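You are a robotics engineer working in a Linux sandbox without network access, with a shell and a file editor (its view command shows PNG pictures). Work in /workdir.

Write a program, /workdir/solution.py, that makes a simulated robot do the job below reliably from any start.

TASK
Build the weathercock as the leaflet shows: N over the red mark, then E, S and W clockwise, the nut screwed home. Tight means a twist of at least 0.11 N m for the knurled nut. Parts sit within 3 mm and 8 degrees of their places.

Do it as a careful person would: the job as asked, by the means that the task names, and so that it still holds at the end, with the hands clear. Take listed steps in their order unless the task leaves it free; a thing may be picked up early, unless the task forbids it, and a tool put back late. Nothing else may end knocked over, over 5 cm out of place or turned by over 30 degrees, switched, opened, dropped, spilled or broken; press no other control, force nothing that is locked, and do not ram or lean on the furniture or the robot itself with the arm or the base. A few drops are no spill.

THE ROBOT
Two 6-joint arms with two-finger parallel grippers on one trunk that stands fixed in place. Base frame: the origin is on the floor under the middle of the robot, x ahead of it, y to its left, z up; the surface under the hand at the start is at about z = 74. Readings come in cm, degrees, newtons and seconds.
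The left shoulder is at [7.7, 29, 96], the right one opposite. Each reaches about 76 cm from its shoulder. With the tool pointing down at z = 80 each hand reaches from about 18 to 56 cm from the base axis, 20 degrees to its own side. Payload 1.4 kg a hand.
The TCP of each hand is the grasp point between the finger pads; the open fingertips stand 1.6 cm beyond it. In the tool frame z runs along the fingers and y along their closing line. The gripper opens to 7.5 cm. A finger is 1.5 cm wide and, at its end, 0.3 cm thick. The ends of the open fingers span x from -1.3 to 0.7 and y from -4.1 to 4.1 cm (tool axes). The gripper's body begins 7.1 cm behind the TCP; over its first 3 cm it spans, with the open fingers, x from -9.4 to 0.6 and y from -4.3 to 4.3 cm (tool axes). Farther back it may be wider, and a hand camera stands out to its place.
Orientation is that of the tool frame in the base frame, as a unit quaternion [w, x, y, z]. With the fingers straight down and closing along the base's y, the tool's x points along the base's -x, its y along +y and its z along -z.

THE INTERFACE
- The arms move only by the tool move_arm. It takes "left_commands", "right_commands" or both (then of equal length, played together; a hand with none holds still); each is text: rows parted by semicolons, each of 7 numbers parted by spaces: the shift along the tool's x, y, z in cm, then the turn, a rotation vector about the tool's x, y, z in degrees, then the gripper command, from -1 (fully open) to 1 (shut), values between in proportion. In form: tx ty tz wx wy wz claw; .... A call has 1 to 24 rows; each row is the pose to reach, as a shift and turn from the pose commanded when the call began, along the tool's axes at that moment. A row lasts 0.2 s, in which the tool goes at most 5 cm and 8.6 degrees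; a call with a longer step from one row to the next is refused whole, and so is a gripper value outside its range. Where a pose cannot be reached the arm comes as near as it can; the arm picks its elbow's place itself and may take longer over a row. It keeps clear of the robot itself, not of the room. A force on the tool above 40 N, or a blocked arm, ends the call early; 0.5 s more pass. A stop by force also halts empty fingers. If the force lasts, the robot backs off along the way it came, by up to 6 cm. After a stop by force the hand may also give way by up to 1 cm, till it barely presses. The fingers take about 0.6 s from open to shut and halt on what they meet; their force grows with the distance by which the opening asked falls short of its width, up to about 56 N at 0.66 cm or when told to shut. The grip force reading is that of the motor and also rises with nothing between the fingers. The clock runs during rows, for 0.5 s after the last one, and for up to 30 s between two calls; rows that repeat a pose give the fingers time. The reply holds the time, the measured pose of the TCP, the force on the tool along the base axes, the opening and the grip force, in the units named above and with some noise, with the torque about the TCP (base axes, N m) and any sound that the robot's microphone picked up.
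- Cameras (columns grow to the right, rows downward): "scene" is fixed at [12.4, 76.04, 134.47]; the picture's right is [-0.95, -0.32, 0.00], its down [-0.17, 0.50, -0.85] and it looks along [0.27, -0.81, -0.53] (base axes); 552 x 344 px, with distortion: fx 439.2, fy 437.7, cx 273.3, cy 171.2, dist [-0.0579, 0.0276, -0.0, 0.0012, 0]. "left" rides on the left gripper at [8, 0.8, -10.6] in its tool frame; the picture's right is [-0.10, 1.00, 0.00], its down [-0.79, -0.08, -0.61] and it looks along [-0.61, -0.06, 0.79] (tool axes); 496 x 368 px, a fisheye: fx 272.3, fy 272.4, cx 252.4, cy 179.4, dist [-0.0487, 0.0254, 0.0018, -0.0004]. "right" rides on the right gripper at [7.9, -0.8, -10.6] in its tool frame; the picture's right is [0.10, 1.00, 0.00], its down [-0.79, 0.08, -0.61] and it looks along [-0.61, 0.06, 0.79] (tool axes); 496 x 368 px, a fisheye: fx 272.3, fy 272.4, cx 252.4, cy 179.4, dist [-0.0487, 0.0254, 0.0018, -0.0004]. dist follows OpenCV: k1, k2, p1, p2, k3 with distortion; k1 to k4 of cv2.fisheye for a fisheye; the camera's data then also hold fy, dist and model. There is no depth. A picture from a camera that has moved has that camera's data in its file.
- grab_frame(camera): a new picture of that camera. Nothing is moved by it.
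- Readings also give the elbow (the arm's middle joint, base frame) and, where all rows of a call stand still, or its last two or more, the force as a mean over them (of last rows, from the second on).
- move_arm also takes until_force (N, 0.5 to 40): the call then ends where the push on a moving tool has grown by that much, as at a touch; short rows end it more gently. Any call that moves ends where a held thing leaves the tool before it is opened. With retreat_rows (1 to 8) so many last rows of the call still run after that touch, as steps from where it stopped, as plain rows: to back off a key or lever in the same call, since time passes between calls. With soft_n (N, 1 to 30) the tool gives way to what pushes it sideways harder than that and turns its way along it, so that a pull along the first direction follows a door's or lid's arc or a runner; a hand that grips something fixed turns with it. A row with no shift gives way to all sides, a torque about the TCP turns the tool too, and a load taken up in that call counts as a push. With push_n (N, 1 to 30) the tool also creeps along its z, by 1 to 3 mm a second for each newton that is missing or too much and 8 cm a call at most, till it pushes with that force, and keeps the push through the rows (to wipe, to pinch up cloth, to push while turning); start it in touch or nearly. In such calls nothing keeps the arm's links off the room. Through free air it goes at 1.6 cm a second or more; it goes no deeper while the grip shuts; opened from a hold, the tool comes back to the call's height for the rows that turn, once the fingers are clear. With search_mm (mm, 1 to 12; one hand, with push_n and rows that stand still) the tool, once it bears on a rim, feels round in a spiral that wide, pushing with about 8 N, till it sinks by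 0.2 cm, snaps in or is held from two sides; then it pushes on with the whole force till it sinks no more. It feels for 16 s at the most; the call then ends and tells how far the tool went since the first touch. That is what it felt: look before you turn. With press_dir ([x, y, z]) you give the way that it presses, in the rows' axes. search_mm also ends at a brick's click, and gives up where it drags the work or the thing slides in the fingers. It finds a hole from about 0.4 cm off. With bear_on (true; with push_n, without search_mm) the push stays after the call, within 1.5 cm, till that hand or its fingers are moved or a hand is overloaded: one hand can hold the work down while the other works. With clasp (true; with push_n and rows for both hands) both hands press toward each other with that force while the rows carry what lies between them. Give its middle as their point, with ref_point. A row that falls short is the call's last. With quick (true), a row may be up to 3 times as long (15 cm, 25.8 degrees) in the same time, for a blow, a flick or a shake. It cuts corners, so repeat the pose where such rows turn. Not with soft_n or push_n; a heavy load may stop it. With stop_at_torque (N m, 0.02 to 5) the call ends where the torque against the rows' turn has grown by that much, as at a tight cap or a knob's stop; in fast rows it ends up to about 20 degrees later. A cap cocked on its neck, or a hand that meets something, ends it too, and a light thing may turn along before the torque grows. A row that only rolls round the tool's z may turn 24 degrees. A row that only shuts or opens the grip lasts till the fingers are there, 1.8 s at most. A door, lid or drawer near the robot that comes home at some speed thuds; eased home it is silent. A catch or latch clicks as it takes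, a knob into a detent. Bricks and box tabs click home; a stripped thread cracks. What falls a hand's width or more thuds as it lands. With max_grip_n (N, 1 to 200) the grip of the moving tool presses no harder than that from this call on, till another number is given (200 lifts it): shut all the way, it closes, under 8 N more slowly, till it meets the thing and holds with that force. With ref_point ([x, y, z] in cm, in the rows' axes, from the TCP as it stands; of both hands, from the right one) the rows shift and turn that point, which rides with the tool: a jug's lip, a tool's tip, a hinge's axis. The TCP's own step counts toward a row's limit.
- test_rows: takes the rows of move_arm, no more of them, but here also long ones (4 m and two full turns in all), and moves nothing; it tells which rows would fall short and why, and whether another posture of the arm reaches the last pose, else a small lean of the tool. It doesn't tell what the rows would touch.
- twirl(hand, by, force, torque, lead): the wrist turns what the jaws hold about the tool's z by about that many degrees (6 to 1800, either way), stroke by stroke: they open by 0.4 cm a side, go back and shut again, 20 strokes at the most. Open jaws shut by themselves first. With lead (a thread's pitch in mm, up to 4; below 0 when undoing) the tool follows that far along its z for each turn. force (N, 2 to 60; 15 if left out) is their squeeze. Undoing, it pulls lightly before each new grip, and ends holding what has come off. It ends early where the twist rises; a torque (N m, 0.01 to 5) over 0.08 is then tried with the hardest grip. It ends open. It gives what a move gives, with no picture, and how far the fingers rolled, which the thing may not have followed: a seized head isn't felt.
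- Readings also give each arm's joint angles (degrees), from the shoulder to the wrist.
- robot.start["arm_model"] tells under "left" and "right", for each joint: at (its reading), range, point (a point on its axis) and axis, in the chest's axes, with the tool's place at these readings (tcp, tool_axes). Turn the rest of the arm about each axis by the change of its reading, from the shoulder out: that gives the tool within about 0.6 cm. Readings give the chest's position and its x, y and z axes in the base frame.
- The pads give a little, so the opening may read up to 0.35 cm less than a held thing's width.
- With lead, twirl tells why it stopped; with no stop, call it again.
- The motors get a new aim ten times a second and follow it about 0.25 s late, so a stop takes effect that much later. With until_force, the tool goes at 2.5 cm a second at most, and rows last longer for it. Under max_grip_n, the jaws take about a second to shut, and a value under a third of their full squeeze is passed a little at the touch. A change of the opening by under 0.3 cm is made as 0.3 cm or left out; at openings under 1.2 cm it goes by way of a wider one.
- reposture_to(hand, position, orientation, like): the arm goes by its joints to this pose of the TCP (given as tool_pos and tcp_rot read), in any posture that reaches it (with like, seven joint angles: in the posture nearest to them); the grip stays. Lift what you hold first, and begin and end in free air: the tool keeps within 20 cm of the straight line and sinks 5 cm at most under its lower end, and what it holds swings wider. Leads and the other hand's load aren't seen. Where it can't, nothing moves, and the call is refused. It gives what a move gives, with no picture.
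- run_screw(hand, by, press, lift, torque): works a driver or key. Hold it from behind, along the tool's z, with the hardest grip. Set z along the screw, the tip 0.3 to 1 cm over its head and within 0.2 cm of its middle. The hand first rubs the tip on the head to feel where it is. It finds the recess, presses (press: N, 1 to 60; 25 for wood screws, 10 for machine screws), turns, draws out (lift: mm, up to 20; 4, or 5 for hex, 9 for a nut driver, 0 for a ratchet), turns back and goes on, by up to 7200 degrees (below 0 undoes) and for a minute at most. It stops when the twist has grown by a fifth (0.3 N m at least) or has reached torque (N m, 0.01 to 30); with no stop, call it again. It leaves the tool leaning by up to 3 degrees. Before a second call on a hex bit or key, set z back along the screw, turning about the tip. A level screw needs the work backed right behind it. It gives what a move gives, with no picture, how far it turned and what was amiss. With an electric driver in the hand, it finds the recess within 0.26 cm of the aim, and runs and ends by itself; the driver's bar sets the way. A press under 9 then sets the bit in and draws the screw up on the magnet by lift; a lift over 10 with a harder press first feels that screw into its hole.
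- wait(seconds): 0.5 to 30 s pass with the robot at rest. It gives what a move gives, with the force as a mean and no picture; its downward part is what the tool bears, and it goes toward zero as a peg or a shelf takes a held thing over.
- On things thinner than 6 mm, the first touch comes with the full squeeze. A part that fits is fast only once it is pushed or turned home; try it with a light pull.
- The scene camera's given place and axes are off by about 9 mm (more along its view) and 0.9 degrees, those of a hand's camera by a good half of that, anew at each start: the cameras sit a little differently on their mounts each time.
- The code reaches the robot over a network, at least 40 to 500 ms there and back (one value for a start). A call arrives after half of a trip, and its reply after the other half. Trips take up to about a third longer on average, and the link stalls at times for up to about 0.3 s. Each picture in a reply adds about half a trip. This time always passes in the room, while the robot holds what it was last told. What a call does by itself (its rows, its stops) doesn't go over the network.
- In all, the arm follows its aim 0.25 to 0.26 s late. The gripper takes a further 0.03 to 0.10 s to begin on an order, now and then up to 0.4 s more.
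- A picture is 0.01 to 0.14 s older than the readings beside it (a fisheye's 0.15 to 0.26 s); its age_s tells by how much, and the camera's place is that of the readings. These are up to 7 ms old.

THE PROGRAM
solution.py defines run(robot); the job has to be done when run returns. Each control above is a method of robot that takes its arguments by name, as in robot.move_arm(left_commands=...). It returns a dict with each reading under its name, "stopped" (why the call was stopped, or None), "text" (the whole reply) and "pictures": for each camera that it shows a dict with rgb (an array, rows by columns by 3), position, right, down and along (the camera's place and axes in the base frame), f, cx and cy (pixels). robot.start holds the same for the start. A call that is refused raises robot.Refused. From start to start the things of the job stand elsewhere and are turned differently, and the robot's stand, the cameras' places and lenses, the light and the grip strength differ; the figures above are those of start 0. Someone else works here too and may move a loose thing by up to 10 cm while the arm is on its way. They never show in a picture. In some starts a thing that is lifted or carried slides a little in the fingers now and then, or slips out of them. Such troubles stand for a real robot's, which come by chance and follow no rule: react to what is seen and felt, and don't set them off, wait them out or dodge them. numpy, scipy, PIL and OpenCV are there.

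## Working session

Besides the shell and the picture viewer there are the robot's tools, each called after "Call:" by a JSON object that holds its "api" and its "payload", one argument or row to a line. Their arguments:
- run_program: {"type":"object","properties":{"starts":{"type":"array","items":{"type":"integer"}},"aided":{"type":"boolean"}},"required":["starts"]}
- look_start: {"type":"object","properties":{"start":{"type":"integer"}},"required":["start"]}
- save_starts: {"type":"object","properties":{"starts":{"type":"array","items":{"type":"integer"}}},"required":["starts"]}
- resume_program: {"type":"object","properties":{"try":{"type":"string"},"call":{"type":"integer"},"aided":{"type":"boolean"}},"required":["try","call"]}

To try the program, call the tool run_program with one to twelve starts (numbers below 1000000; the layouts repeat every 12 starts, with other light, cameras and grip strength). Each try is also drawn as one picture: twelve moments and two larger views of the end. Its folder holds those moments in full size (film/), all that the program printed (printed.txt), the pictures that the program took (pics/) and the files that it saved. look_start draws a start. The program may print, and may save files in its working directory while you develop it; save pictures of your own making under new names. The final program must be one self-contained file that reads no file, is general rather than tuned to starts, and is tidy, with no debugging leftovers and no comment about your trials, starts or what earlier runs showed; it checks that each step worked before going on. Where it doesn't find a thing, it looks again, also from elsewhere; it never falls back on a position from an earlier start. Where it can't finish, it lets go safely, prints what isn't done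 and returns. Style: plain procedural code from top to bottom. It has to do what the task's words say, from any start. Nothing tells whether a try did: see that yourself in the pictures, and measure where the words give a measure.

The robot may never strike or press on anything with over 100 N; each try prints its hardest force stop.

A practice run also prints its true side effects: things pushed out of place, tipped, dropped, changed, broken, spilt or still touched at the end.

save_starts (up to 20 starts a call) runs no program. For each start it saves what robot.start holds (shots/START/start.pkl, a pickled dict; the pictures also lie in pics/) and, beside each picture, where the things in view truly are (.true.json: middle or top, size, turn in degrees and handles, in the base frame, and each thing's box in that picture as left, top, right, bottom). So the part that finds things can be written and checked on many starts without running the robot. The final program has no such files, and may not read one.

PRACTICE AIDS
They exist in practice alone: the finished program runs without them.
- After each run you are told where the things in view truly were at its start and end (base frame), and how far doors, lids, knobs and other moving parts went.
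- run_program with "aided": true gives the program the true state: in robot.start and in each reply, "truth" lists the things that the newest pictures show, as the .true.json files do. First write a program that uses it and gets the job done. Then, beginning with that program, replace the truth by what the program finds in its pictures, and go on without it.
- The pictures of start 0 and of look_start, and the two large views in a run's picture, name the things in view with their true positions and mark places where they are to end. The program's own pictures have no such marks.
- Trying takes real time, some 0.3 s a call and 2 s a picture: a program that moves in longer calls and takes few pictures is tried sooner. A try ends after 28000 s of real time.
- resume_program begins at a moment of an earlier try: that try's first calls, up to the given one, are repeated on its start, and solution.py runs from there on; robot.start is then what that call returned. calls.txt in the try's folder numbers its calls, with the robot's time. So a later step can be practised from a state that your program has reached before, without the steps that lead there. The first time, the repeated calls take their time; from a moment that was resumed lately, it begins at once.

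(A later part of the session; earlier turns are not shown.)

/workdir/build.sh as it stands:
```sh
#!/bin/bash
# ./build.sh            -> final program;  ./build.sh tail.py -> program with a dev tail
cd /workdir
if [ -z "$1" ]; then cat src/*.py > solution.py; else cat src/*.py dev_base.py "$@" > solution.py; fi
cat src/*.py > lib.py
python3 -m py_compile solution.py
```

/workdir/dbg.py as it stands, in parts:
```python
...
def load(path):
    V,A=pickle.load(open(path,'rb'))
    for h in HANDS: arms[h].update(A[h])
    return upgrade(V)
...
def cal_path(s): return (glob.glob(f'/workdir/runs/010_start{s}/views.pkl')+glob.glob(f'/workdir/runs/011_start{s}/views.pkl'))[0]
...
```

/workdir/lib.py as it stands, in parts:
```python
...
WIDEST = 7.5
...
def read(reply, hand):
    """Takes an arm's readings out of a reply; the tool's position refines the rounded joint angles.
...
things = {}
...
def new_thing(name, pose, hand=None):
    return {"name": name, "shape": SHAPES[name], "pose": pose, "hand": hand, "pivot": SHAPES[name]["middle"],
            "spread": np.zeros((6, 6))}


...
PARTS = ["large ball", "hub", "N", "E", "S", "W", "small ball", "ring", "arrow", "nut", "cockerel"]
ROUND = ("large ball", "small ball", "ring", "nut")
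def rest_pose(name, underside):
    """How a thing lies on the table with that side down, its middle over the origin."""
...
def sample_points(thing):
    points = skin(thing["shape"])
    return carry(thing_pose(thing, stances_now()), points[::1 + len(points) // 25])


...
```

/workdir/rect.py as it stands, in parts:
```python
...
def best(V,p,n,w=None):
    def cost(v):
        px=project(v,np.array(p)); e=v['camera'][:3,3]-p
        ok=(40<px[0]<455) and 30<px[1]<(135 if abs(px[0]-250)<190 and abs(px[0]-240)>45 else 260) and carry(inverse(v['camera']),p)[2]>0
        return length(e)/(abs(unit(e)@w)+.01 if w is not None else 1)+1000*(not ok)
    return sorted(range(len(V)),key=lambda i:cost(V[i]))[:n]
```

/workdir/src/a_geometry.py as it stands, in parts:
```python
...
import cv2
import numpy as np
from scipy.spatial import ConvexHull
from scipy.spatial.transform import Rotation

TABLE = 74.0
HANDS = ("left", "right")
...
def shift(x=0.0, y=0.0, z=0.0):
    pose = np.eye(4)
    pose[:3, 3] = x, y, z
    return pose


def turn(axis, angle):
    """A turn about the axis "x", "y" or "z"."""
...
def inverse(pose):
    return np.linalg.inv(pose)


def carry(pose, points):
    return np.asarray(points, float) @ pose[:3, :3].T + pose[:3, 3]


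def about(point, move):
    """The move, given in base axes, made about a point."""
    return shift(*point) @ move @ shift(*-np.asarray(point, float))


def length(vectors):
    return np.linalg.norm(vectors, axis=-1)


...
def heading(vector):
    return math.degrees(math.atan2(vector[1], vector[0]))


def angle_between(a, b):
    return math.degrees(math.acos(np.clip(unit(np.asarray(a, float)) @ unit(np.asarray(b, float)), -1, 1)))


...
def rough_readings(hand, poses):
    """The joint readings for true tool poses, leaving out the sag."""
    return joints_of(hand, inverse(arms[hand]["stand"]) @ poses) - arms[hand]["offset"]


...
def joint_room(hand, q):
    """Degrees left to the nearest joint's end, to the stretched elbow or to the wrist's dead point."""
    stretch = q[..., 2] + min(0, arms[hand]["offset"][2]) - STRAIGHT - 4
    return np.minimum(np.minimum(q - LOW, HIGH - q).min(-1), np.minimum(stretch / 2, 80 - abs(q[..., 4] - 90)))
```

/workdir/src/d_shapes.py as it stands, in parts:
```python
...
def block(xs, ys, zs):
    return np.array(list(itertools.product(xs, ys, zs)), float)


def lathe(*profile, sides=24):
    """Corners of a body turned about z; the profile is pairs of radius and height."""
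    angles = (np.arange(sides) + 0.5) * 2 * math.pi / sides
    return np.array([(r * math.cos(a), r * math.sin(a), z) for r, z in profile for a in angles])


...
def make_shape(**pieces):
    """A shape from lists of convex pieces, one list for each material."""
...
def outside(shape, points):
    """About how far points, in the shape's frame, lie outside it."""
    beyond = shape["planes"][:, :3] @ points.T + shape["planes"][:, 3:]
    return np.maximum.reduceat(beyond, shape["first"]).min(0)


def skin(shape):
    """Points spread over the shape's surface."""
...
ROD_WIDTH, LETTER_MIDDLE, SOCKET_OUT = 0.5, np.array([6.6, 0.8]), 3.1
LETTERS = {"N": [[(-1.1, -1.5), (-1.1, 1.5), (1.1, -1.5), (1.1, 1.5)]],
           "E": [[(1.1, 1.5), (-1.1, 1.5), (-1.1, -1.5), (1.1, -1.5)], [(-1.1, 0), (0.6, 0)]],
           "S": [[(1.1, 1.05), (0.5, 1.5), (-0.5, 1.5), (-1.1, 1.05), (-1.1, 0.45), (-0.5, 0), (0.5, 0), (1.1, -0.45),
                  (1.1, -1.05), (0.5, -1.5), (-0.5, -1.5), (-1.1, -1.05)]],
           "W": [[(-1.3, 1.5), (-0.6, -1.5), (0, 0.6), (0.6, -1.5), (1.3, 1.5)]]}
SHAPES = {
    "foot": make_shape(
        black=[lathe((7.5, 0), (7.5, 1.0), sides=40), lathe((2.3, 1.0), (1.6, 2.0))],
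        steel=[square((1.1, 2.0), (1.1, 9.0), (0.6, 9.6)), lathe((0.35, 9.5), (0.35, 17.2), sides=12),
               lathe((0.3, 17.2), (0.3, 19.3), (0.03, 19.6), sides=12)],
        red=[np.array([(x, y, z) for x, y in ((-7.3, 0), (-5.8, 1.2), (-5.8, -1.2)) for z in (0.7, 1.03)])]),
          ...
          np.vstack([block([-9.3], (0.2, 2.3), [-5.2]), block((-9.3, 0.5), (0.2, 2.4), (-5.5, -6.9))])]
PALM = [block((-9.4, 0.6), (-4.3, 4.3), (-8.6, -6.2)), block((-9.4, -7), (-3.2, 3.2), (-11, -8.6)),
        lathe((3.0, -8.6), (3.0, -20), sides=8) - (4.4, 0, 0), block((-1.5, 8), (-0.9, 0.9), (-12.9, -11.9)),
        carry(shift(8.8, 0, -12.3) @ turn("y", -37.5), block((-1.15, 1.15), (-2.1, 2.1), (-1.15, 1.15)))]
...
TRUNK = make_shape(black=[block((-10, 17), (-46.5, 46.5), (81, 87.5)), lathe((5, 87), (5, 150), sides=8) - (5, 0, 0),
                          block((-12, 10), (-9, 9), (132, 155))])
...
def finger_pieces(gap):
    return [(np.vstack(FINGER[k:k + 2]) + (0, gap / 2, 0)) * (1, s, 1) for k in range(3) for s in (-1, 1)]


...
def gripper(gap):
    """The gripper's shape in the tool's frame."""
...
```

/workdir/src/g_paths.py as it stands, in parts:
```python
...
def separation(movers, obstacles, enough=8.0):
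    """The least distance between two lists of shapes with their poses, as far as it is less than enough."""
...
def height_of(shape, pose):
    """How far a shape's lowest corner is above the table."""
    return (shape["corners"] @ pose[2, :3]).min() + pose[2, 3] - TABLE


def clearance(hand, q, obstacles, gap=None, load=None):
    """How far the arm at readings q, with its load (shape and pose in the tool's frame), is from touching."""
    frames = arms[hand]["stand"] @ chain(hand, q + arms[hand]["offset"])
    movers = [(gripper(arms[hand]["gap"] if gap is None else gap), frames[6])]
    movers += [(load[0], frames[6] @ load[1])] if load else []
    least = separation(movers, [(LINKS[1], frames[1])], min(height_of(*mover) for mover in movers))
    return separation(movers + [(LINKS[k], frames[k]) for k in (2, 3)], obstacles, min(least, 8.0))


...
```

```bash
cd /workdir && cat > src/j_planning.py <<'E'
# ---------------------------------------------------------------- planning grasps

SEATS = {"large ball": 2.0, "hub": 6.6, "small ball": 9.6, "ring": 12.8, "arrow": 13.6, "nut": 16.0, "cockerel": 17.2}
BEARINGS = {"N": 180, "E": 90, "S": 0, "W": -90, "arrow": -70, "cockerel": -70}
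SPINDLE, PEG, HOVER, ABOVE, BACK_OFF = 19.6, 1.6, 6.0, 1.2, 4.5
ROD_MIDDLE = (3.0, 0, 0.8)
# Where on the fingers a thing may be held, as x and z of the tool, and what that costs.
PINCHES = [(-0.1, 0.2, 0), (0.05, 0.7, 0.2), (0.15, 1.05, 0.7), (0.35, 1.33, 2.0), (-0.1, 1.3, 2.0)]


def level_axes(step, end):
    return [turn("z", angle) for angle in range(0, end, step)]


# For each part: the points to hold it by, the closing lines there, its width, and what that costs.
UPRIGHT_AXES = [turn("x", 90), turn("x", -90)]
HOLDS = {"large ball": [((0, 0, 2.3), level_axes(1, 1), 5.2, 0)], "small ball": [((0, 0, 1.6), level_axes(1, 1), 3.6, 0)],
         "ring": [((0, 0, 0.53), level_axes(1, 1), 2.4, 0)], "nut": [((0, 0, 0.7), level_axes(1, 1), 2.8, 0)],
         "hub": [((0, 0, 2.4), level_axes(10, 90), 2.6, 0)],
         "arrow": [((0, 0, 1.2), level_axes(15, 360), 2.4, 0), ((0, 0, 2.1), level_axes(15, 360), 2.4, 4)],
         "cockerel": [((0, 0, 1.1), level_axes(15, 360), 3.2, 1), ((0, 0, 5.2), level_axes(180, 360), 1.0, 0)],
         **{letter: [((2.2, 0, 0.8), UPRIGHT_AXES, 0.5, 0.5), (ROD_MIDDLE, UPRIGHT_AXES, 0.5, 1),
                     ((4.0, 0, 0.8), UPRIGHT_AXES, 0.5, 2.5), ((0, 0, 0.8), level_axes(180, 360), 1.6, 0)]
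            for letter in LETTERS}}


def grasps_of(name):
    """The ways to hold a part: the tool's pose in its frame, the point held, the width there and the cost."""
    return [{"pose": shift(*point) @ axis @ turn("y", angle) @ shift(-x, 0, -z), "point": point, "width": width,
             "cost": cost + extra}
            for point, axes, width, cost in HOLDS[name] for axis in axes for angle in range(0, 360, 4)
            for x, z, extra in PINCHES]


def likenesses(name):
    """The turns about its axis that leave a part as it is."""
    return level_axes(10 if name in ROUND else 90 if name == "hub" else 360, 360)


def seats_of(name):
    """The poses in which a part is built in, and what each costs."""
    foot = things["foot"]["pose"]
    if name in LETTERS:
        sockets = [things["hub"]["pose"] @ spin @ shift(SOCKET_OUT, 0, 1.6) for spin in likenesses("hub")]
        return [(max(sockets, key=lambda socket: socket[:3, 0] @ (foot @ turn("z", BEARINGS[name]))[:3, 0]), 0)]
    seat = foot @ shift(0, 0, SEATS[name]) @ turn("z", BEARINGS.get(name, 0))
    if name in BEARINGS:
        return [(seat @ turn("z", angle), 25 * (angle > 0)) for angle in range(0, 360, 20)]
    return [(seat @ spin, 0) for spin in likenesses(name)]


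def entry_height(name):
    """How far above its seat a part begins to go on."""
    return PEG if name in LETTERS else SPINDLE - SEATS[name]


def free_spots(name):
    """The emptiest spot in each of some patches of the table near the robot."""
    others = np.vstack([sample_points(thing) for thing in things.values() if thing["name"] != name and not thing["hand"]])
    spots = []
    for x, y in itertools.product((29, 39), (-26, -13, 0, 13, 26)):
        patch = np.array(list(itertools.product(np.arange(x - 3, x + 6, 1.5), np.arange(y - 6, y + 7, 1.5))))
        room = length(patch[:, None] - others[:, :2]).min(1)
        spots.append((room.max(), patch[room.argmax()]))
    return [spot for room, spot in spots if room > SHAPES[name]["radius"] / 2 + 2.5]


def stations_for(thing):
    """Poses that a part may pass through, each with its kind, the group of poses that are the same, and a cost."""
    name, pose = thing["name"], thing["pose"]
    stations = [{"kind": "seat", "group": "seat", "pose": seat, "cost": cost} for seat, cost in seats_of(name)]
    if not thing["hand"]:
        stations += [{"kind": "start", "group": "start", "pose": pose @ spin, "cost": 0} for spin in likenesses(name)]
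    if not thing["hand"] and name in LETTERS and abs(pose[2, 1]) > 0.9:
        stations += [{"kind": "skew", "group": "start", "pose": about(carry(pose, ROD_MIDDLE), turn("z", skew)) @ pose,
                      "cost": 3 + abs(skew) / 8} for skew in (-60, -50, -40, -25, 25, 40, 50, 60)]
    rests = {"back": 0, "front": 0, "end": 3} if name in LETTERS else {"base": 0}
    for (underside, cost), (k, spot) in itertools.product(rests.items(), enumerate(free_spots(name))):
        rest = rest_pose(name, underside)
        for yaw in range(0, 360, 15):
            group = (underside, k, yaw % (360 // len(likenesses(name))) * (name not in ROUND))
            stations.append({"kind": "rest", "group": group, "pose": shift(*spot) @ turn("z", yaw) @ rest, "cost": cost})
    return stations


def opening_for(grasp, kind):
    """How wide the fingers open round a part."""
    return min(WIDEST, grasp["width"] + {"skew": 3.0, "seat": 1.0}.get(kind, 1.4))


def rise_from(name, kind):
    return entry_height(name) + ABOVE if kind == "seat" else HOVER


def reach_costs(hand, name, stations, grasps):
    """For each station and grasp what the arm's posture costs there and above; endless where it cannot be had."""
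    tools = np.array([grasp["pose"] for grasp in grasps])
    corners = np.vstack([PALM_SHAPE["corners"], *finger_pieces(2.5)[:2]])
    costs = np.full((len(stations), len(grasps)), np.inf)
    for row, station in zip(costs, stations):
        poses = station["pose"] @ tools
        allowed = (poses[:, 2, :3] @ corners.T).min(1) + poses[:, 2, 3] > TABLE + 0.05
        allowed &= poses[:, 2, 2] < 0.3
        allowed &= abs(poses[:, 2, 1]) < (2 if station["kind"] == "seat" else 0.3)
        if station["kind"] == "skew":
            allowed &= np.array([grasp["point"] == ROD_MIDDLE for grasp in grasps])
        ends = np.array([shift(0, 0, share * rise_from(name, station["kind"])) @ poses[allowed] for share in (0, 1)])
        room = joint_room(hand, rough_readings(hand, ends)).min(0)
        row[allowed] = np.where(room > 1.5, 12 / np.maximum(room, 1), np.inf) + station["cost"]
    return costs + [5 + grasp["cost"] / 2 for grasp in grasps]


def grasp_fits(name, grasp):
    """Whether the shut gripper meets the part with its fingers' faces first."""
    if "fits" not in grasp:
        points = carry(inverse(grasp["pose"]), skin(SHAPES[name]))
        grasp["fits"] = outside(gripper(grasp["width"] + 0.5), points).min() > 0.14
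    return grasp["fits"]


def room_at(hand, thing, station, grasp, obstacles):
    """The least clearance while the hand takes the part up at a station, or sets it down there and withdraws."""
    name, kind, pose = thing["name"], station["kind"], station["pose"] @ grasp["pose"]
    gap, rise = opening_for(grasp, kind), rise_from(name, kind)
    itself = [(thing["shape"], thing["pose"] if kind == "skew" else station["pose"])]
    steps = [(shift(0, 0, height) @ pose, gap, itself) for height in (0, 1, 2.5, 4.2, rise)]
    if kind == "seat":
        steps = [(pose @ shift(0, 0, -back), gap, itself) for back in (0, 1.5, 3, BACK_OFF)]
        steps += [(shift(0, 0, height) @ pose, grasp["width"], []) for height in np.linspace(1, rise, math.ceil(rise / 2))]
    least = 8.0
    if kind in ("rest", "skew") or name in ("arrow", "cockerel") and kind == "seat":
        loose = [item for item in obstacles if kind != "seat" or item[0] is SHAPES["leaflet"]]
        least = separation([(thing["shape"], station["pose"])], loose) - 0.7
    for step, gap, more in steps:
        q = rough_readings(hand, step)
        if least < 0.1 or joint_room(hand, q) < 1:
            return -1.0
        least = min(least, 3 * height_of(gripper(gap), step) - 0.2, clearance(hand, q, obstacles + more, gap, floor=False))
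    return least


def plan(thing, banned=()):
    """The cheapest chain of grasps that brings a part to its seat: a list of (hand, grasp, station to station)."""
    name, stations = thing["name"], stations_for(thing)
    grasps = known_grasps.setdefault(name, None) or grasps_of(name)
    known_grasps[name] = grasps
    if thing["hand"]:
        grasps = grasps + [{**thing["grasp"], "pose": inverse(thing["pose"]), "fits": True}]
    costs = np.array([reach_costs(hand, name, stations, grasps) for hand in HANDS])
    if thing["hand"]:
        costs[1 - HANDS.index(thing["hand"]), :, -1] = np.inf
    hands, at, held = np.nonzero(costs < np.inf)
    weights, tested = costs[hands, at, held], np.zeros(len(at), bool)
    groups = list({station["group"]: None for station in stations})
    holds = len(stations) + len(groups) + hands * len(grasps) + held
    members = [len(stations) + groups.index(station["group"]) for station in stations]
    size = len(stations) + len(groups) + 2 * len(grasps)
    ends = [len(stations) + len(groups) + (HANDS.index(thing["hand"]) + 1) * len(grasps) - 1 if thing["hand"]
            else len(stations) + groups.index("start"), len(stations)]
    obstacles = [(other["shape"], other["pose"]) for other in things.values() if other is not thing] + [(TRUNK, np.eye(4))]
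    for _ in range(400):
        graph = sparse.csr_matrix((np.r_[weights, np.full(len(stations), 0.001)],
                                   (np.r_[at, :len(stations)], np.r_[holds, members])), (size, size))
        (come, go), (before, _) = sparse.csgraph.dijkstra(graph, False, ends, True)
        if not come[ends[1]] < 1000:
            return None
        through = weights + np.minimum(come[at] + go[holds], come[holds] + go[at])
        nodes = [ends[1]]
        while nodes[0] != ends[0]:
            nodes.insert(0, before[nodes[0]])
        chosen = [k for a, b in zip(nodes, nodes[1:]) for k in np.flatnonzero((at == min(a, b)) & (holds == max(a, b)))]
        if tested[chosen].all():
            return [(HANDS[hands[k]], grasps[held[k]], stations[at[k]]) for k in chosen]
        crowded = np.flatnonzero(~tested & np.isin(at, at[[k for k in chosen if not tested[k]]]))
        for k in {*chosen, *crowded[np.argsort(through[crowded])[:12]]}:
            if not grasp_fits(name, grasps[held[k]]):
                weights[held == held[k]], tested[held == held[k]] = 1e4, True
            elif not tested[k]:
                room = room_at(HANDS[hands[k]], thing, stations[at[k]], grasps[held[k]], obstacles)
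                weights[k] += max(0, 0.6 / room - 1.2) if room >= 0.1 else 1e4
                tested[k] = True
    return None


known_grasps = {}


E
python3 - <<'E'
p='/workdir/src/a_geometry.py'; s=open(p).read()
s=s.replace("import numpy as np\n","import numpy as np\nfrom scipy import sparse\n")
open(p,'w').write(s)
p='/workdir/src/d_shapes.py'; s=open(p).read()
a=s.index('PALM = ['); b=s.index('LINKS = ')
s=s[:a]+'''PALM = [block((-9.7, 0.9), (-4.6, 4.6), (-8.9, -5.9)), block((-9.7, -7), (-3.5, 3.5), (-11.3, -8.6)),
        lathe((3.4, -8.6), (3.4, -20), sides=8) - (4.4, 0, 0), block((-1.5, 8), (-1.2, 1.2), (-13.2, -11.6)),
        carry(shift(8.8, 0, -12.3) @ turn("y", -37.5), block((-1.5, 1.5), (-2.4, 2.4), (-1.5, 1.15)))]
PALM_SHAPE = make_shape(black=PALM)
'''+s[b:]
open(p,'w').write(s)
p='/workdir/src/g_paths.py'; s=open(p).read()
s=s.replace("gap=None, load=None):","gap=None, load=None, floor=True):").replace("min(height_of(*mover) for mover in movers))","min(height_of(*mover) for mover in movers) if floor else 8.0)")
open(p,'w').write(s)
E
./build.sh; cat > t5.py <<'E'
from dbg import *
import sys,time
def describe(h,g,st):
    T=st['pose']@g['pose']; z=T[:3,2]; q=rough_readings(h,T)
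    return '%s %s%s t%.0f az%.0f%s p%.1f c%.1f r%.0f'%(h[0],st['kind'],('(%s %.0f,%.0f)'%(st['group'][0],*st['pose'][:2,3])) if st['kind']=='rest' else '%.0f'%st['cost'] if st['cost'] else '',angle_between(z,(0,0,-1)),heading(z),'^' if T[2,0]>.1 else '',g['point'][0] or g['point'][2],g['cost'],joint_room(h,q))
if __name__=='__main__':
  order=eval(sys.argv[2]) if len(sys.argv)>2 else PARTS
  for s in eval(sys.argv[1]):
    V=load(cal_path(s)); things.clear(); things.update({n:new_thing(n,T) for n,T in pickle.load(open(f'v/found{s}.pkl','rb')).items()})
    print('layout',s)
    for n in order:
        t0=time.time(); p=plan(things[n])
        print('  %-5s %2.0fs'%(n[:5],time.time()-t0),' > '.join(describe(*x) for x in p) if p else 'NONE',flush=True)
        things[n]['pose']=p[-1][2]['pose'] if p else seats_of(n)[0][0]
E
timeout 550 python3 t5.py "[0]"
```

```text
layout 0
  large  4s l start t56 az-20 p2.3 c2.0 r50 > l seat t56 az-2 p2.3 c2.0 r35
  hub    7s l start t60 az-97 p2.4 c2.0 r35 > l seat t60 az-62 p2.4 c2.0 r39
  N     41s NONE
  E      3s l start t20 az-3 p3.0 c3.0 r45 > l seat t90 az22 p3.0 c3.0 r5
  S      3s l start t12 az-30 p2.2 c2.5 r46 > l seat t90 az-76 p2.2 c2.5 r22
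  W     37s NONE
  small  1s r start t52 az-40 p1.6 c0.2 r40 > r seat t52 az38 p1.6 c0.2 r44
  ring   2s r start t52 az30 p0.5 c2.0 r51 > r seat t52 az38 p0.5 c2.0 r44
  arrow  7s r start t40 az89 p1.2 c0.7 r22 > r seat t40 az-27 p1.2 c0.7 r21
  nut    1s r start t36 az70^ p0.7 c2.0 r6 > r seat t36 az88^ p0.7 c2.0 r12
  cocke  7s NONE
```

```bash
cd /workdir && cat > t6.py <<'E'
from t5 import *
import lib,collections
s=int(sys.argv[1]); n=sys.argv[2]
V=load(cal_path(s)); things.clear(); things.update({m:new_thing(m,T) for m,T in pickle.load(open(f'v/found{s}.pkl','rb')).items()})
for m in PARTS[:PARTS.index(n)]: things[m]['pose']=seats_of(m)[0][0]
st=stations_for(things[n]); G=grasps_of(n); obstacles=[(o['shape'],o['pose']) for o in things.values() if o['name']!=n]+[(TRUNK,np.eye(4))]
for h in HANDS:
    C=reach_costs(h,n,st,G); print(h,(C<1e9).sum(),len(G),len(st))
    for i,x in enumerate(st):
        if x['kind']=='rest' or i>0 and x['kind']=='seat' : continue
        ks=np.flatnonzero(C[i]<1e9); fit_=[k for k in ks if grasp_fits(n,G[k])]; ok=[k for k in fit_ if room_at(h,things[n],x,G[k],obstacles)>=.1]
        print(' ',x['kind'],len(ks),len(fit_),len(ok))
        if x['kind']=='seat':
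            d=collections.defaultdict(list)
            for k in ok:
                T=x['pose']@G[k]['pose']; d[G[k]['point'],G[k]['cost']].append('%.0f/%.0f%s'%(angle_between(T[:3,2],(0,0,-1)),heading(T[:3,2]),'^' if T[2,0]>.1 else ''))
            for a,b in d.items(): print('     ',a,b[0],b[-1],len(b))
E
python3 t6.py 0 N; python3 t6.py 0 cockerel;  python3 t6.py 0 W
```

```text
left 151258 3600 730
  seat 368 167 42
      ((2.2, 0, 0.8), 2.5) 90/12 90/12 1
      ((3.0, 0, 0.8), 1.2) 90/-76 90/-76 1
      ((3.0, 0, 0.8), 1.7) 90/-76 90/-80 2
      ((3.0, 0, 0.8), 3.0) 90/-76 90/-84 4
      ((4.0, 0, 0.8), 3.2) 90/-92 90/-88 4
      ((4.0, 0, 0.8), 4.5) 90/-92 90/-88 8
      ((4.0, 0, 0.8), 2.5) 90/-80 90/-84 2
      ((4.0, 0, 0.8), 2.7) 90/-80 90/-88 3
      ((0, 0, 0.8), 2.0) 72/-2 36/-2 12
      ((0, 0, 0.8), 0.7) 68/-2 36/-2 5
  start 27 22 21
  skew 10 10 0
  skew 10 10 1
  skew 11 11 6
  skew 10 10 8
  skew 8 3 0
  skew 0 0 0
  skew 0 0 0
  skew 0 0 0
right 158789 3600 730
  seat 154 98 21
      ((2.2, 0, 0.8), 2.5) 90/-16 90/-20 2
      ((2.2, 0, 0.8), 1.2) 90/-20 90/-20 1
      ((3.0, 0, 0.8), 3.0) 90/-20 90/-20 1
      ((0, 0, 0.8), 2.0) 72/-2 36/-2 12
      ((0, 0, 0.8), 0.7) 68/-2 36/-2 5
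  start 5 3 3
  skew 0 0 0
  skew 0 0 0
  skew 0 0 0
  skew 0 0 0
  skew 2 2 0
  skew 1 1 0
  skew 0 0 0
  skew 0 0 0
left 269952 11700 259
  seat 722 283 213
      ((0, 0, 1.1), 1) 96/-72 40/18^ 13
      ((0, 0, 1.1), 1.2) 96/-72 80/-87 26
      ((0, 0, 1.1), 1.7) 96/-72 76/-87 31
      ((0, 0, 1.1), 3.0) 96/-72 72/-87 76
      ((0, 0, 5.2), 0.7) 100/-72 48/-72 14
      ((0, 0, 5.2), 2.0) 100/-72 48/-72 28
      ((0, 0, 5.2), 0.2) 96/-72 48/-72 13
      ((0, 0, 5.2), 0) 92/-72 48/-72 12
  start 0 0 0
right 302635 11700 259
  seat 865 229 142
      ((0, 0, 1.1), 3.0) 92/-27 52/93^ 78
      ((0, 0, 1.1), 1.7) 92/-12 52/93^ 30
      ((0, 0, 1.1), 1.2) 88/3 48/93^ 22
      ((0, 0, 1.1), 1) 92/18 48/93^ 12
  start 292 35 0
left 154399 3600 730
  seat 956 351 89
      ((2.2, 0, 0.8), 1.2) 90/-22 90/14 10
      ((2.2, 0, 0.8), 2.5) 90/-22 90/14 18
      ((2.2, 0, 0.8), 0.7) 90/-18 90/14 9
      ((2.2, 0, 0.8), 0.5) 90/-6 90/10 5
      ((3.0, 0, 0.8), 3.0) 90/-26 90/14 21
      ((3.0, 0, 0.8), 1.7) 90/-18 90/14 9
      ((3.0, 0, 0.8), 1.2) 90/-14 90/6 6
      ((3.0, 0, 0.8), 1) 90/-6 90/2 3
      ((4.0, 0, 0.8), 4.5) 90/-18 90/6 8
  start 61 56 2
  skew 68 55 0
  skew 59 46 0
  skew 47 34 0
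  skew 22 22 0
  skew 19 19 0
  skew 19 19 0
  skew 19 19 0
  skew 22 22 0
right 158705 3600 730
  seat 306 132 46
      ((0, 0, 0.8), 0.7) 0/-50 48/88 11
      ((0, 0, 0.8), 2.0) 0/-50 36/88 35
  start 213 153 6
  skew 26 24 0
  skew 26 24 0
  skew 27 24 0
  skew 33 26 1
  skew 69 55 0
  skew 55 42 0
  skew 37 30 0
  skew 28 28 0
```

```bash
cd /workdir && cat > src/j_planning.py <<'E'
# ---------------------------------------------------------------- planning grasps

SEATS = {"large ball": 2.0, "hub": 6.6, "small ball": 9.6, "ring": 12.8, "arrow": 13.6, "nut": 16.0, "cockerel": 17.2}
BEARINGS = {"N": 180, "E": 90, "S": 0, "W": -90, "arrow": -70, "cockerel": -70}
SPINDLE, PEG, LIFT, ABOVE, BACK_OFF = 19.6, 1.6, 4.0, 1.2, 5.0
ROD, BREAST = (3.0, 0, 0.8), (0, 0, 5.2)
# Where on the fingers a thing may be held, as x and z of the tool, and what that costs.
PINCHES = [(-0.1, 0.2, 0), (0.05, 0.7, 0.2), (0.15, 1.05, 0.8), (0.35, 1.33, 3.0), (-0.1, 1.3, 3.0)]
UPRIGHT = [turn("x", 90), turn("x", -90)]
known_grasps = {}


def spins(step, end=360):
    return [turn("z", angle) for angle in range(0, end, step)]


# For each part: the points to hold it by, the closing lines there, its width, and what that costs.
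HOLDS = {"large ball": [((0, 0, 2.3), spins(360), 5.2, 0)], "small ball": [((0, 0, 1.6), spins(360), 3.6, 0)],
         "ring": [((0, 0, 0.53), spins(360), 2.4, 0)], "nut": [((0, 0, 0.7), spins(360), 2.8, 0)],
         "hub": [((0, 0, 2.4), spins(10, 90), 2.6, 0)],
         "arrow": [((0, 0, 1.2), spins(15), 2.4, 0), ((0, 0, 2.1), spins(30), 2.4, 4)],
         "cockerel": [((0, 0, 1.1), spins(30), 3.2, 1), (BREAST, spins(180), 1.0, 0)],
         **{letter: [((2.2, 0, 0.8), UPRIGHT, 0.5, 0.5), (ROD, UPRIGHT, 0.5, 1), ((4.0, 0, 0.8), UPRIGHT, 0.5, 2.5),
                     ((0, 0, 0.8), spins(180), 1.6, 0)] for letter in LETTERS}}


def grasps_of(name):
    """The ways to hold a part: the tool's pose in its frame, the point held, the width there and the cost."""
    if name not in known_grasps:
        points, known_grasps[name] = skin(SHAPES[name]), []
        for point, axes, width, cost in HOLDS[name]:
            for axis, angle, (x, z, extra) in itertools.product(axes, range(0, 360, 2 if name in ROUND else 4), PINCHES):
                pose = shift(*point) @ axis @ turn("y", angle) @ shift(-x, 0, -z)
                if (outside(gripper(width + 0.5), carry(inverse(pose), points)).min() > 0.14
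                        and outside(gripper(width + 1.0), carry(shift(0, 0, 2) @ inverse(pose), points)).min() > 0.14):
                    known_grasps[name].append({"pose": pose, "point": point, "width": width, "cost": cost + extra})
    return known_grasps[name]


def symmetries(name):
    """The turns about its axis that leave a part as it is."""
    return spins(10 if name in ROUND else 90 if name == "hub" else 360)


def seats_of(name):
    """The poses in which a part is built in, and what each costs."""
    foot = things["foot"]["pose"]
    if name in LETTERS:
        hub = things["hub"]["pose"] if things["hub"].get("built") else foot @ shift(0, 0, SEATS["hub"])
        sockets = [hub @ spin @ shift(SOCKET_OUT, 0, 1.6) for spin in symmetries("hub")]
        return [(max(sockets, key=lambda socket: socket[:3, 0] @ (foot @ turn("z", BEARINGS[name]))[:3, 0]), 0)]
    seat = foot @ shift(0, 0, SEATS[name]) @ turn("z", BEARINGS.get(name, 0))
    if name in BEARINGS:
        return [(seat @ spin, 30 * (k > 0)) for k, spin in enumerate(spins(30))]
    return [(seat @ spin, 0) for spin in symmetries(name)]


def entry_height(name):
    """How far above its seat a part begins to go on."""
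    return PEG if name in LETTERS else SPINDLE - SEATS[name]


def free_spots(name):
    """The emptiest spot in each of some patches of the table near the robot."""
    others = [sample_points(thing) for thing in things.values() if thing["name"] != name and not thing["hand"]]
    others = np.vstack(others + [carry(things["foot"]["pose"], lathe((10, 0)))])
    spots = []
    for x, y in itertools.product((28, 38), (-28, -14, 0, 14, 28)):
        patch = np.array(list(itertools.product(np.arange(x, x + 10, 1.5), np.arange(y - 6, y + 7, 1.5))))
        room = length(patch[:, None] - others[:, :2]).min(1)
        spots.append((room.max(), patch[room.argmax()]))
    return [spot for room, spot in sorted(spots, key=lambda item: abs(item[1][1]) / 4 - min(item[0], 12))[:7]]


def start_stations(thing):
    """The pose of a lying part, and those into which the shutting fingers would turn it if they came askew."""
    name, pose = thing["name"], thing["pose"]
    stations = [{"kind": "start", "group": "start", "pose": pose @ spin, "cost": 0} for spin in symmetries(name)]
    if name in LETTERS and abs(pose[2, 1]) > 0.9:
        point, skews, cost = ROD, (25, 40, 50, 60), 0.12
    elif name == "cockerel" and pose[2, 2] > 0.9:
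        point, skews, cost = BREAST, (12, 20, 28, 36, 44), 0.5
    else:
        return stations
    return stations + [{"kind": "skew", "group": "start", "pose": about(carry(pose, point), turn("z", side * skew)) @ pose,
                        "point": point, "cost": 3 + cost * skew} for skew in skews for side in (-1, 1)]


def rest_stations(name):
    """Poses in which a part may be put down for a new grasp; those that look the same form a group."""
    stations, period = [], 360 // len(symmetries(name))
    for underside, cost in ({"back": 0, "front": 0, "end": 2} if name in LETTERS else {"base": 0}).items():
        rest = rest_pose(name, underside)
        stations += [{"kind": "rest", "group": (underside, k, yaw % period * (name not in ROUND)), "cost": cost,
                      "pose": shift(*spot) @ turn("z", yaw) @ rest}
                     for k, spot in enumerate(free_spots(name)) for yaw in range(0, 360, 18)]
    return stations


def opening_for(grasp, kind):
    """How wide the fingers open round a part."""
    spare = {"skew": 3.0 if grasp["point"] == ROD else 6.0, "seat": 1.0}.get(kind, 1.4)
    return min(WIDEST, grasp["width"] + spare)


def rise_from(name, kind):
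    return entry_height(name) + ABOVE if kind == "seat" else LIFT


def reach_costs(hand, name, stations, grasps):
    """For each station and grasp what the arm's posture costs there and above; endless where it cannot be had."""
    tools, points = np.array([grasp["pose"] for grasp in grasps]), np.array([grasp["point"] for grasp in grasps])
    corners = np.vstack([PALM_SHAPE["corners"], *finger_pieces(2.5)[:2]])
    costs = np.full((len(stations), len(grasps)), np.inf)
    for row, station in zip(costs, stations):
        upward = station["pose"][2] @ tools
        allowed = (upward[:, 2] < 0.1) & ((abs(upward[:, 1]) < 0.3) | (station["kind"] == "seat"))
        allowed &= (points == station.get("point", points)).all(1)
        allowed[allowed] = (upward[allowed, :3] @ corners.T).min(1) + upward[allowed, 3] > TABLE + 0.08
        poses = station["pose"] @ tools[allowed]
        ends = np.array([poses, shift(0, 0, rise_from(name, station["kind"])) @ poses, poses @ shift(0, 0, -BACK_OFF)])
        room = joint_room(hand, rough_readings(hand, ends)).min(0)
        row[allowed] = np.where(room > (8 if station["kind"] == "rest" else 1.5), 12 / np.maximum(room, 1), np.inf)
        row += station["cost"]
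    return costs + [5 + grasp["cost"] / 2 for grasp in grasps]


def room_at(hand, thing, station, grasp, obstacles):
    """The least clearance while the open hand comes to a station or leaves it, and while it lifts or lowers the part."""
    name, kind, pose = thing["name"], station["kind"], station["pose"] @ grasp["pose"]
    gap, rise = opening_for(grasp, kind), rise_from(name, kind)
    itself = [(thing["shape"], thing["pose"] if kind == "skew" else station["pose"])]
    steps = [(pose @ shift(0, 0, -back), gap, itself) for back in (0, 1.5, 3, BACK_OFF)]
    steps += [(shift(0, 0, height) @ pose, grasp["width"], []) for height in np.linspace(rise, 1.5, math.ceil(rise / 2))]
    least = 3 * height_of(gripper(gap), pose) - 0.15
    if kind in ("rest", "skew"):
        least = min(least, separation([(thing["shape"], station["pose"])], obstacles) - (0.2 if kind == "skew" else 1.5))
    for step, gap, more in steps:
        q = rough_readings(hand, step)
        if least < 0.1 or joint_room(hand, q) < 1:
            return -1.0
        least = min(least, clearance(hand, q, obstacles + more, gap, floor=False))
    return least


def cheapest_chain(thing, stations, obstacles, most):
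    """Searches the graph of stations and grasps, testing for room only along the ways that look best."""
    grasps = grasps_of(thing["name"])
    if thing["hand"]:
        grasps = grasps + [{**thing["grasp"], "pose": inverse(thing["pose"])}]
    costs = np.array([reach_costs(hand, thing["name"], stations, grasps) for hand in HANDS])
    if thing["hand"]:
        costs[1 - HANDS.index(thing["hand"]), :, -1] = np.inf
    hands, at, held = np.nonzero(costs < np.inf)
    weights, tested = costs[hands, at, held], np.zeros(len(at), bool)
    groups = list(dict.fromkeys(["start", "goal"] + [station["group"] for station in stations]))
    members = [len(stations) + groups.index(station["group"]) for station in stations]
    first_hold = len(stations) + len(groups)
    holds, size = first_hold + hands * len(grasps) + held, first_hold + 2 * len(grasps)
    start = first_hold + (HANDS.index(thing["hand"]) + 1) * len(grasps) - 1 if thing["hand"] else len(stations)
    goal = len(stations) + 1
    for _ in range(300):
        graph = sparse.csr_matrix((np.r_[weights, np.full(len(stations), 0.001)],
                                   (np.r_[at, :len(stations)], np.r_[holds, members])), (size, size))
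        (come, go), (before, _) = sparse.csgraph.dijkstra(graph, False, [start, goal], True)
        if come[goal] > most:
            return None
        nodes = [goal]
        while nodes[0] != start:
            nodes.insert(0, before[nodes[0]])
        chosen = [k for a, b in zip(nodes, nodes[1:]) for k in np.flatnonzero((at == min(a, b)) & (holds == max(a, b)))]
        if tested[chosen].all():
            return [(HANDS[hands[k]], grasps[held[k]], stations[at[k]]) for k in chosen]
        through = weights + np.minimum(come[at] + go[holds], come[holds] + go[at])
        for k in chosen:
            rivals = np.flatnonzero(~tested & (at == at[k]) & (through < come[goal] + 6))
            for rival in [] if tested[k] else [k, *rivals[np.argsort(through[rivals])[:15]]]:
                if not tested[rival]:
                    room = room_at(HANDS[hands[rival]], thing, stations[at[rival]], grasps[held[rival]], obstacles)
                    weights[rival] += max(0, 0.4 / room - 0.8) if room >= 0.1 else 1e4
                    tested[rival] = True
                    if room >= 0.3:
                        break
    return None


def plan(thing, aside=False, built=()):
    """The grasps that bring a part to its seat, or only aside, as a list of (hand, grasp, station), or None.

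    The parts named in built are taken to be in their seats.
    """
    name = thing["name"]
    obstacles = [(other["shape"], seats_of(key)[0][0] if key in built else other["pose"])
                 for key, other in things.items() if key != name] + [(TRUNK, np.eye(4))]
    starts = [] if thing["hand"] else start_stations(thing)
    if aside:
        return cheapest_chain(thing, starts + [{**rest, "group": "goal"} for rest in rest_stations(name)], obstacles, 100)
    seats = [{"kind": "seat", "group": "goal", "pose": seat, "cost": cost} for seat, cost in seats_of(name)]
    return (cheapest_chain(thing, starts + seats, obstacles, 15 if thing["hand"] else 21)
            or cheapest_chain(thing, starts + seats + rest_stations(name), obstacles, 100))


E
./build.sh; sed -i "s/        things\[n\]\['pose'\]=p/        things[n]['built']=True; things[n]['pose']=p/" t5.py; (timeout 570 python3 t5.py "[0,1,2]" > a.txt & timeout 570 python3 t5.py "[6,9,10]" >b.txt; wait); cat a.txt b.txt
```

```text
layout 0
  large  3s l start t58 az-30 p2.3 c0.8 r44 > l seat t58 az-42 p2.3 c0.8 r41
  hub    7s l start t60 az-97 p2.4 c3.0 r35 > l seat t60 az-62 p2.4 c3.0 r39
  N      6s l start t28 az26 p2.2 c3.5 r17 > l rest(back 29,11) t28 az-104 p2.2 c3.5 r40 > r rest(back 29,11) t48 az76 p2.2 c3.5 r47 > r rest(end 32,-34) t46 az54^ p2.2 c3.5 r32 > r rest(end 32,-34) t22 az144^ p0.8 c3.0 r38 > r seat t68 az-2 p0.8 c3.0 r43
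  E      2s l start t20 az-3 p3.0 c4.0 r45 > l seat t90 az22 p3.0 c4.0 r5
  S      2s l start t4 az-30 p2.2 c1.3 r51 > l seat t90 az-84 p2.2 c1.3 r14
  W     10s r start t4 az-85 p3.0 c4.0 r28 > r rest(back 42,-24) t4 az96 p3.0 c4.0 r44 > l rest(back 42,-24) t53 az-67 p2.2 c3.5 r30 > l rest(end 38,6) t42 az-108^ p2.2 c3.5 r31 > r rest(end 38,6) t26 az-18^ p0.8 c3.0 r15 > r seat t64 az88 p0.8 c3.0 r16
  small  2s r start t48 az-50 p1.6 c0.2 r42 > r seat t48 az38 p1.6 c0.2 r42
  ring   2s r start t52 az-20 p0.5 c3.0 r50 > r seat t52 az38 p0.5 c3.0 r44
  arrow  4s r start t40 az89 p1.2 c0.8 r22 > r seat t40 az-27 p1.2 c0.8 r21
  nut    4s r start t52 az70 p0.7 c3.0 r31 > r seat t52 az28 p0.7 c3.0 r42
  cocke  8s r skew13 t33 az-47 p5.2 c0.0 r12 > r rest(base 39,-21) t33 az-36 p5.2 c0.0 r46 > l rest(base 39,-21) t61 az-36 p5.2 c0.0 r36 > l seat t60 az-72 p5.2 c0.0 r28
layout 1
  large  5s r start t58 az81 p2.3 c0.8 r51 > r seat t58 az-1 p2.3 c0.8 r38
  hub    3s l start t52 az-15 p2.4 c3.0 r49 > l seat t52 az-11 p2.4 c3.0 r39
  N      1s l start t0 az-88 p2.2 c1.3 r24 > l rest(back 27,-1) t0 az112 p2.2 c1.3 r33 > r rest(back 27,-1) t12 az112 p3.0 c4.0 r50 > r seat t90 az81 p3.0 c4.0 r12
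  E      1s NONE
  S      1s l skew6 t44 az36 p3.0 c4.0 r16 > l rest(back 37,12) t44 az-104 p3.0 c4.0 r24 > l rest(back 37,12) t4 az76 p2.2 c1.3 r20 > l seat t90 az-83 p2.2 c1.3 r10
  W      2s l skew6 t33 az89^ p3.0 c4.0 r18 > l rest(end 47,-20) t62 az-36 p3.0 c4.0 r31 > r rest(end 47,-20) t54 az54 p0.8 c3.0 r40 > r seat t36 az89^ p0.8 c3.0 r7
  small  1s l start t54 az-86 p1.6 c0.2 r40 > l seat t54 az-41 p1.6 c0.2 r41
  ring   0s r start t52 az33 p0.5 c3.0 r39 > r seat t52 az29 p0.5 c3.0 r38
  arrow  0s l start t52 az-57 p1.2 c0.2 r43 > l seat t52 az-71 p1.2 c0.2 r31
  nut    0s l start t54 az-43 p0.7 c3.0 r48 > l seat t54 az-31 p0.7 c3.0 r39
  cocke  1s r start t47 az-56 p5.2 c0.0 r29 > r rest(base 38,-7) t47 az108 p5.2 c0.0 r34 > l rest(base 38,-7) t61 az-72 p5.2 c0.0 r50 > l seat t60 az-71 p5.2 c0.0 r31
layout 2
  large  4s r start t58 az60 p2.3 c0.8 r43 > r seat t58 az-0 p2.3 c0.8 r40
  hub    1s l start t52 az-27 p2.4 c3.0 r40 > l seat t52 az-30 p2.4 c3.0 r42
  N      3s r skew9 t52 az124 p3.0 c4.0 r17 > r rest(end 28,-6) t42 az144^ p3.0 c4.0 r33 > l rest(end 28,-6) t26 az-126^ p0.8 c3.0 r22 > l seat t64 az-0 p0.8 c3.0 r40
  E      1s NONE
  S      3s l start t36 az-22 p2.2 c3.5 r39 > l rest(back 37,12) t36 az-104 p2.2 c3.5 r30 > l rest(back 37,12) t4 az76 p2.2 c1.3 r20 > l seat t90 az-82 p2.2 c1.3 r11
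  W      2s l start t53 az-34 p2.2 c3.5 r41 > l rest(end 38,-6) t42 az36^ p2.2 c3.5 r16 > r rest(end 38,-6) t26 az126^ p0.8 c3.0 r35 > r seat t64 az90 p0.8 c3.0 r17
  small  1s r start t54 az31 p1.6 c0.2 r48 > r seat t54 az40 p1.6 c0.2 r41
  ring   1s r start t52 az-29 p0.5 c3.0 r43 > r seat t52 az40 p0.5 c3.0 r39
  arrow  0s r start t52 az62 p1.2 c0.8 r26 > r seat t52 az-25 p1.2 c0.8 r19
  nut    0s r start t54 az20 p0.7 c3.0 r45 > r seat t54 az30 p0.7 c3.0 r39
  cocke  0s r start t3 az21 p5.2 c0.0 r52 > r rest(base 28,-21) t3 az108 p5.2 c0.0 r37 > l rest(base 28,-21) t61 az-72 p5.2 c0.0 r46 > l seat t60 az-70 p5.2 c0.0 r32
layout 6
  large  4s l start t42 az-60^ p2.3 c0.2 r43 > l seat t42 az-90^ p2.3 c0.2 r19
  hub    8s l start t52 az16 p2.4 c3.0 r39 > l seat t52 az-10 p2.4 c3.0 r49
  N      8s l start t32 az3 p2.2 c3.5 r30 > l rest(back 46,25) t32 az-50 p2.2 c3.5 r51 > l rest(back 46,25) t52 az-50 p2.2 c3.5 r37 > l rest(end 38,3) t42 az36^ p2.2 c3.5 r37 > r rest(end 38,3) t22 az126^ p0.8 c3.0 r29 > r seat t68 az0 p0.8 c3.0 r32
  E      6s l skew6 t29 az46 p3.0 c4.0 r16 > l rest(back 34,-4) t28 az-50 p3.0 c4.0 r49 > r rest(back 34,-4) t0 az-50 p2.2 c1.3 r40 > r seat t90 az4 p2.2 c1.3 r15
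  S      2s l start t20 az-111 p3.0 c4.0 r39 > l seat t90 az-66 p3.0 c4.0 r15
  W      3s l start t52 az-52 p2.2 c3.5 r13 > l rest(end 38,3) t42 az36^ p2.2 c3.5 r37 > r rest(end 38,3) t26 az126^ p0.8 c3.0 r29 > r seat t64 az90 p0.8 c3.0 r25
  small  2s l start t54 az-6 p1.6 c0.2 r31 > l seat t54 az-40 p1.6 c0.2 r48
  ring   2s NONE
  arrow  4s l start t56 az-139 p2.1 c4.8 r23 > l seat t56 az50 p2.1 c4.8 r20
  nut    1s l start t54 az-11 p0.7 c3.0 r49 > l seat t54 az-20 p0.7 c3.0 r47
  cocke  6s r start t37 az68 p5.2 c0.0 r46 > r rest(base 39,-6) t37 az-18 p5.2 c0.0 r48 > l rest(base 39,-6) t57 az-18 p5.2 c0.0 r50 > l seat t56 az-70 p5.2 c0.0 r34
layout 9
  large  6s l start t42 az50^ p2.3 c0.2 r39 > l seat t42 az-89^ p2.3 c0.2 r22
  hub    2s l start t52 az-3 p2.4 c3.0 r36 > l seat t52 az-9 p2.4 c3.0 r48
  N      3s l start t16 az-2 p2.2 c3.5 r50 > l rest(back 36,8) t16 az-50 p2.2 c3.5 r44 > r rest(back 36,8) t0 az130 p2.2 c1.3 r26 > r seat t90 az95 p2.2 c1.3 r12
  E      1s NONE
  S      0s l start t16 az-104 p2.2 c3.5 r16 > l seat t90 az-69 p2.2 c3.5 r11
  W      2s l skew6 t52 az-9 p3.0 c4.0 r47 > l rest(end 38,5) t42 az36^ p3.0 c4.0 r36 > r rest(end 38,5) t22 az126^ p0.8 c3.0 r28 > r seat t68 az91 p0.8 c3.0 r24
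  small  1s r start t54 az50 p1.6 c0.2 r38 > r seat t54 az41 p1.6 c0.2 r28
  ring   0s l start t54 az-39 p0.5 c3.0 r31 > l seat t54 az-29 p0.5 c3.0 r48
  arrow  0s l start t52 az13 p1.2 c0.2 r37 > l seat t52 az-69 p1.2 c0.2 r36
  nut    1s r start t54 az35 p0.7 c3.0 r20 > r seat t54 az41 p0.7 c3.0 r26
  cocke  0s l start t37 az-25 p5.2 c3.0 r14 > l seat t36 az-69 p5.2 c3.0 r17
layout 10
  large  3s r start t58 az89 p2.3 c0.8 r45 > r seat t58 az0 p2.3 c0.8 r38
  hub    5s l start t52 az28 p2.4 c3.0 r41 > l seat t52 az-30 p2.4 c3.0 r42
  N      5s l start t0 az173 p2.2 c1.3 r31 > l rest(back 28,12) t0 az94 p2.2 c1.3 r50 > r rest(back 28,12) t52 az94 p2.2 c3.5 r48 > r rest(end 28,6) t42 az126^ p2.2 c3.5 r28 > l rest(end 28,6) t22 az-144^ p0.8 c3.0 r45 > l seat t68 az0 p0.8 c3.0 r40
  E      1s l start t41 az-94 p0.8 c3.0 r26 > l seat t36 az-90 p0.8 c3.0 r18
  S      1s l skew6 t48 az-39 p3.0 c4.0 r18 > l rest(back 41,8) t48 az40 p3.0 c4.0 r25 > l rest(back 41,8) t12 az-140 p2.2 c3.5 r16 > l seat t90 az-74 p2.2 c3.5 r16
  W      1s r start t53 az35 p3.0 c4.0 r26 > r rest(end 28,-22) t42 az108^ p3.0 c4.0 r46 > r rest(end 28,-22) t26 az-162^ p0.8 c3.0 r31 > r seat t64 az90 p0.8 c3.0 r22
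  small  1s r start t50 az21 p1.6 c0.2 r22 > r seat t50 az40 p1.6 c0.2 r37
  ring   0s l start t52 az-81 p0.5 c3.0 r50 > l seat t52 az-30 p0.5 c3.0 r41
  arrow  0s r start t40 az-42 p1.2 c0.8 r19 > r seat t40 az65 p1.2 c0.8 r22
  nut    0s r start t54 az-10 p0.7 c3.0 r51 > r seat t54 az30 p0.7 c3.0 r38
  cocke  0s r start t37 az4 p5.2 c0.0 r52 > r rest(base 39,-6) t37 az-18 p5.2 c0.0 r47 > l rest(base 39,-6) t61 az-18 p5.2 c0.0 r48 > l seat t60 az-70 p5.2 c0.0 r32
```

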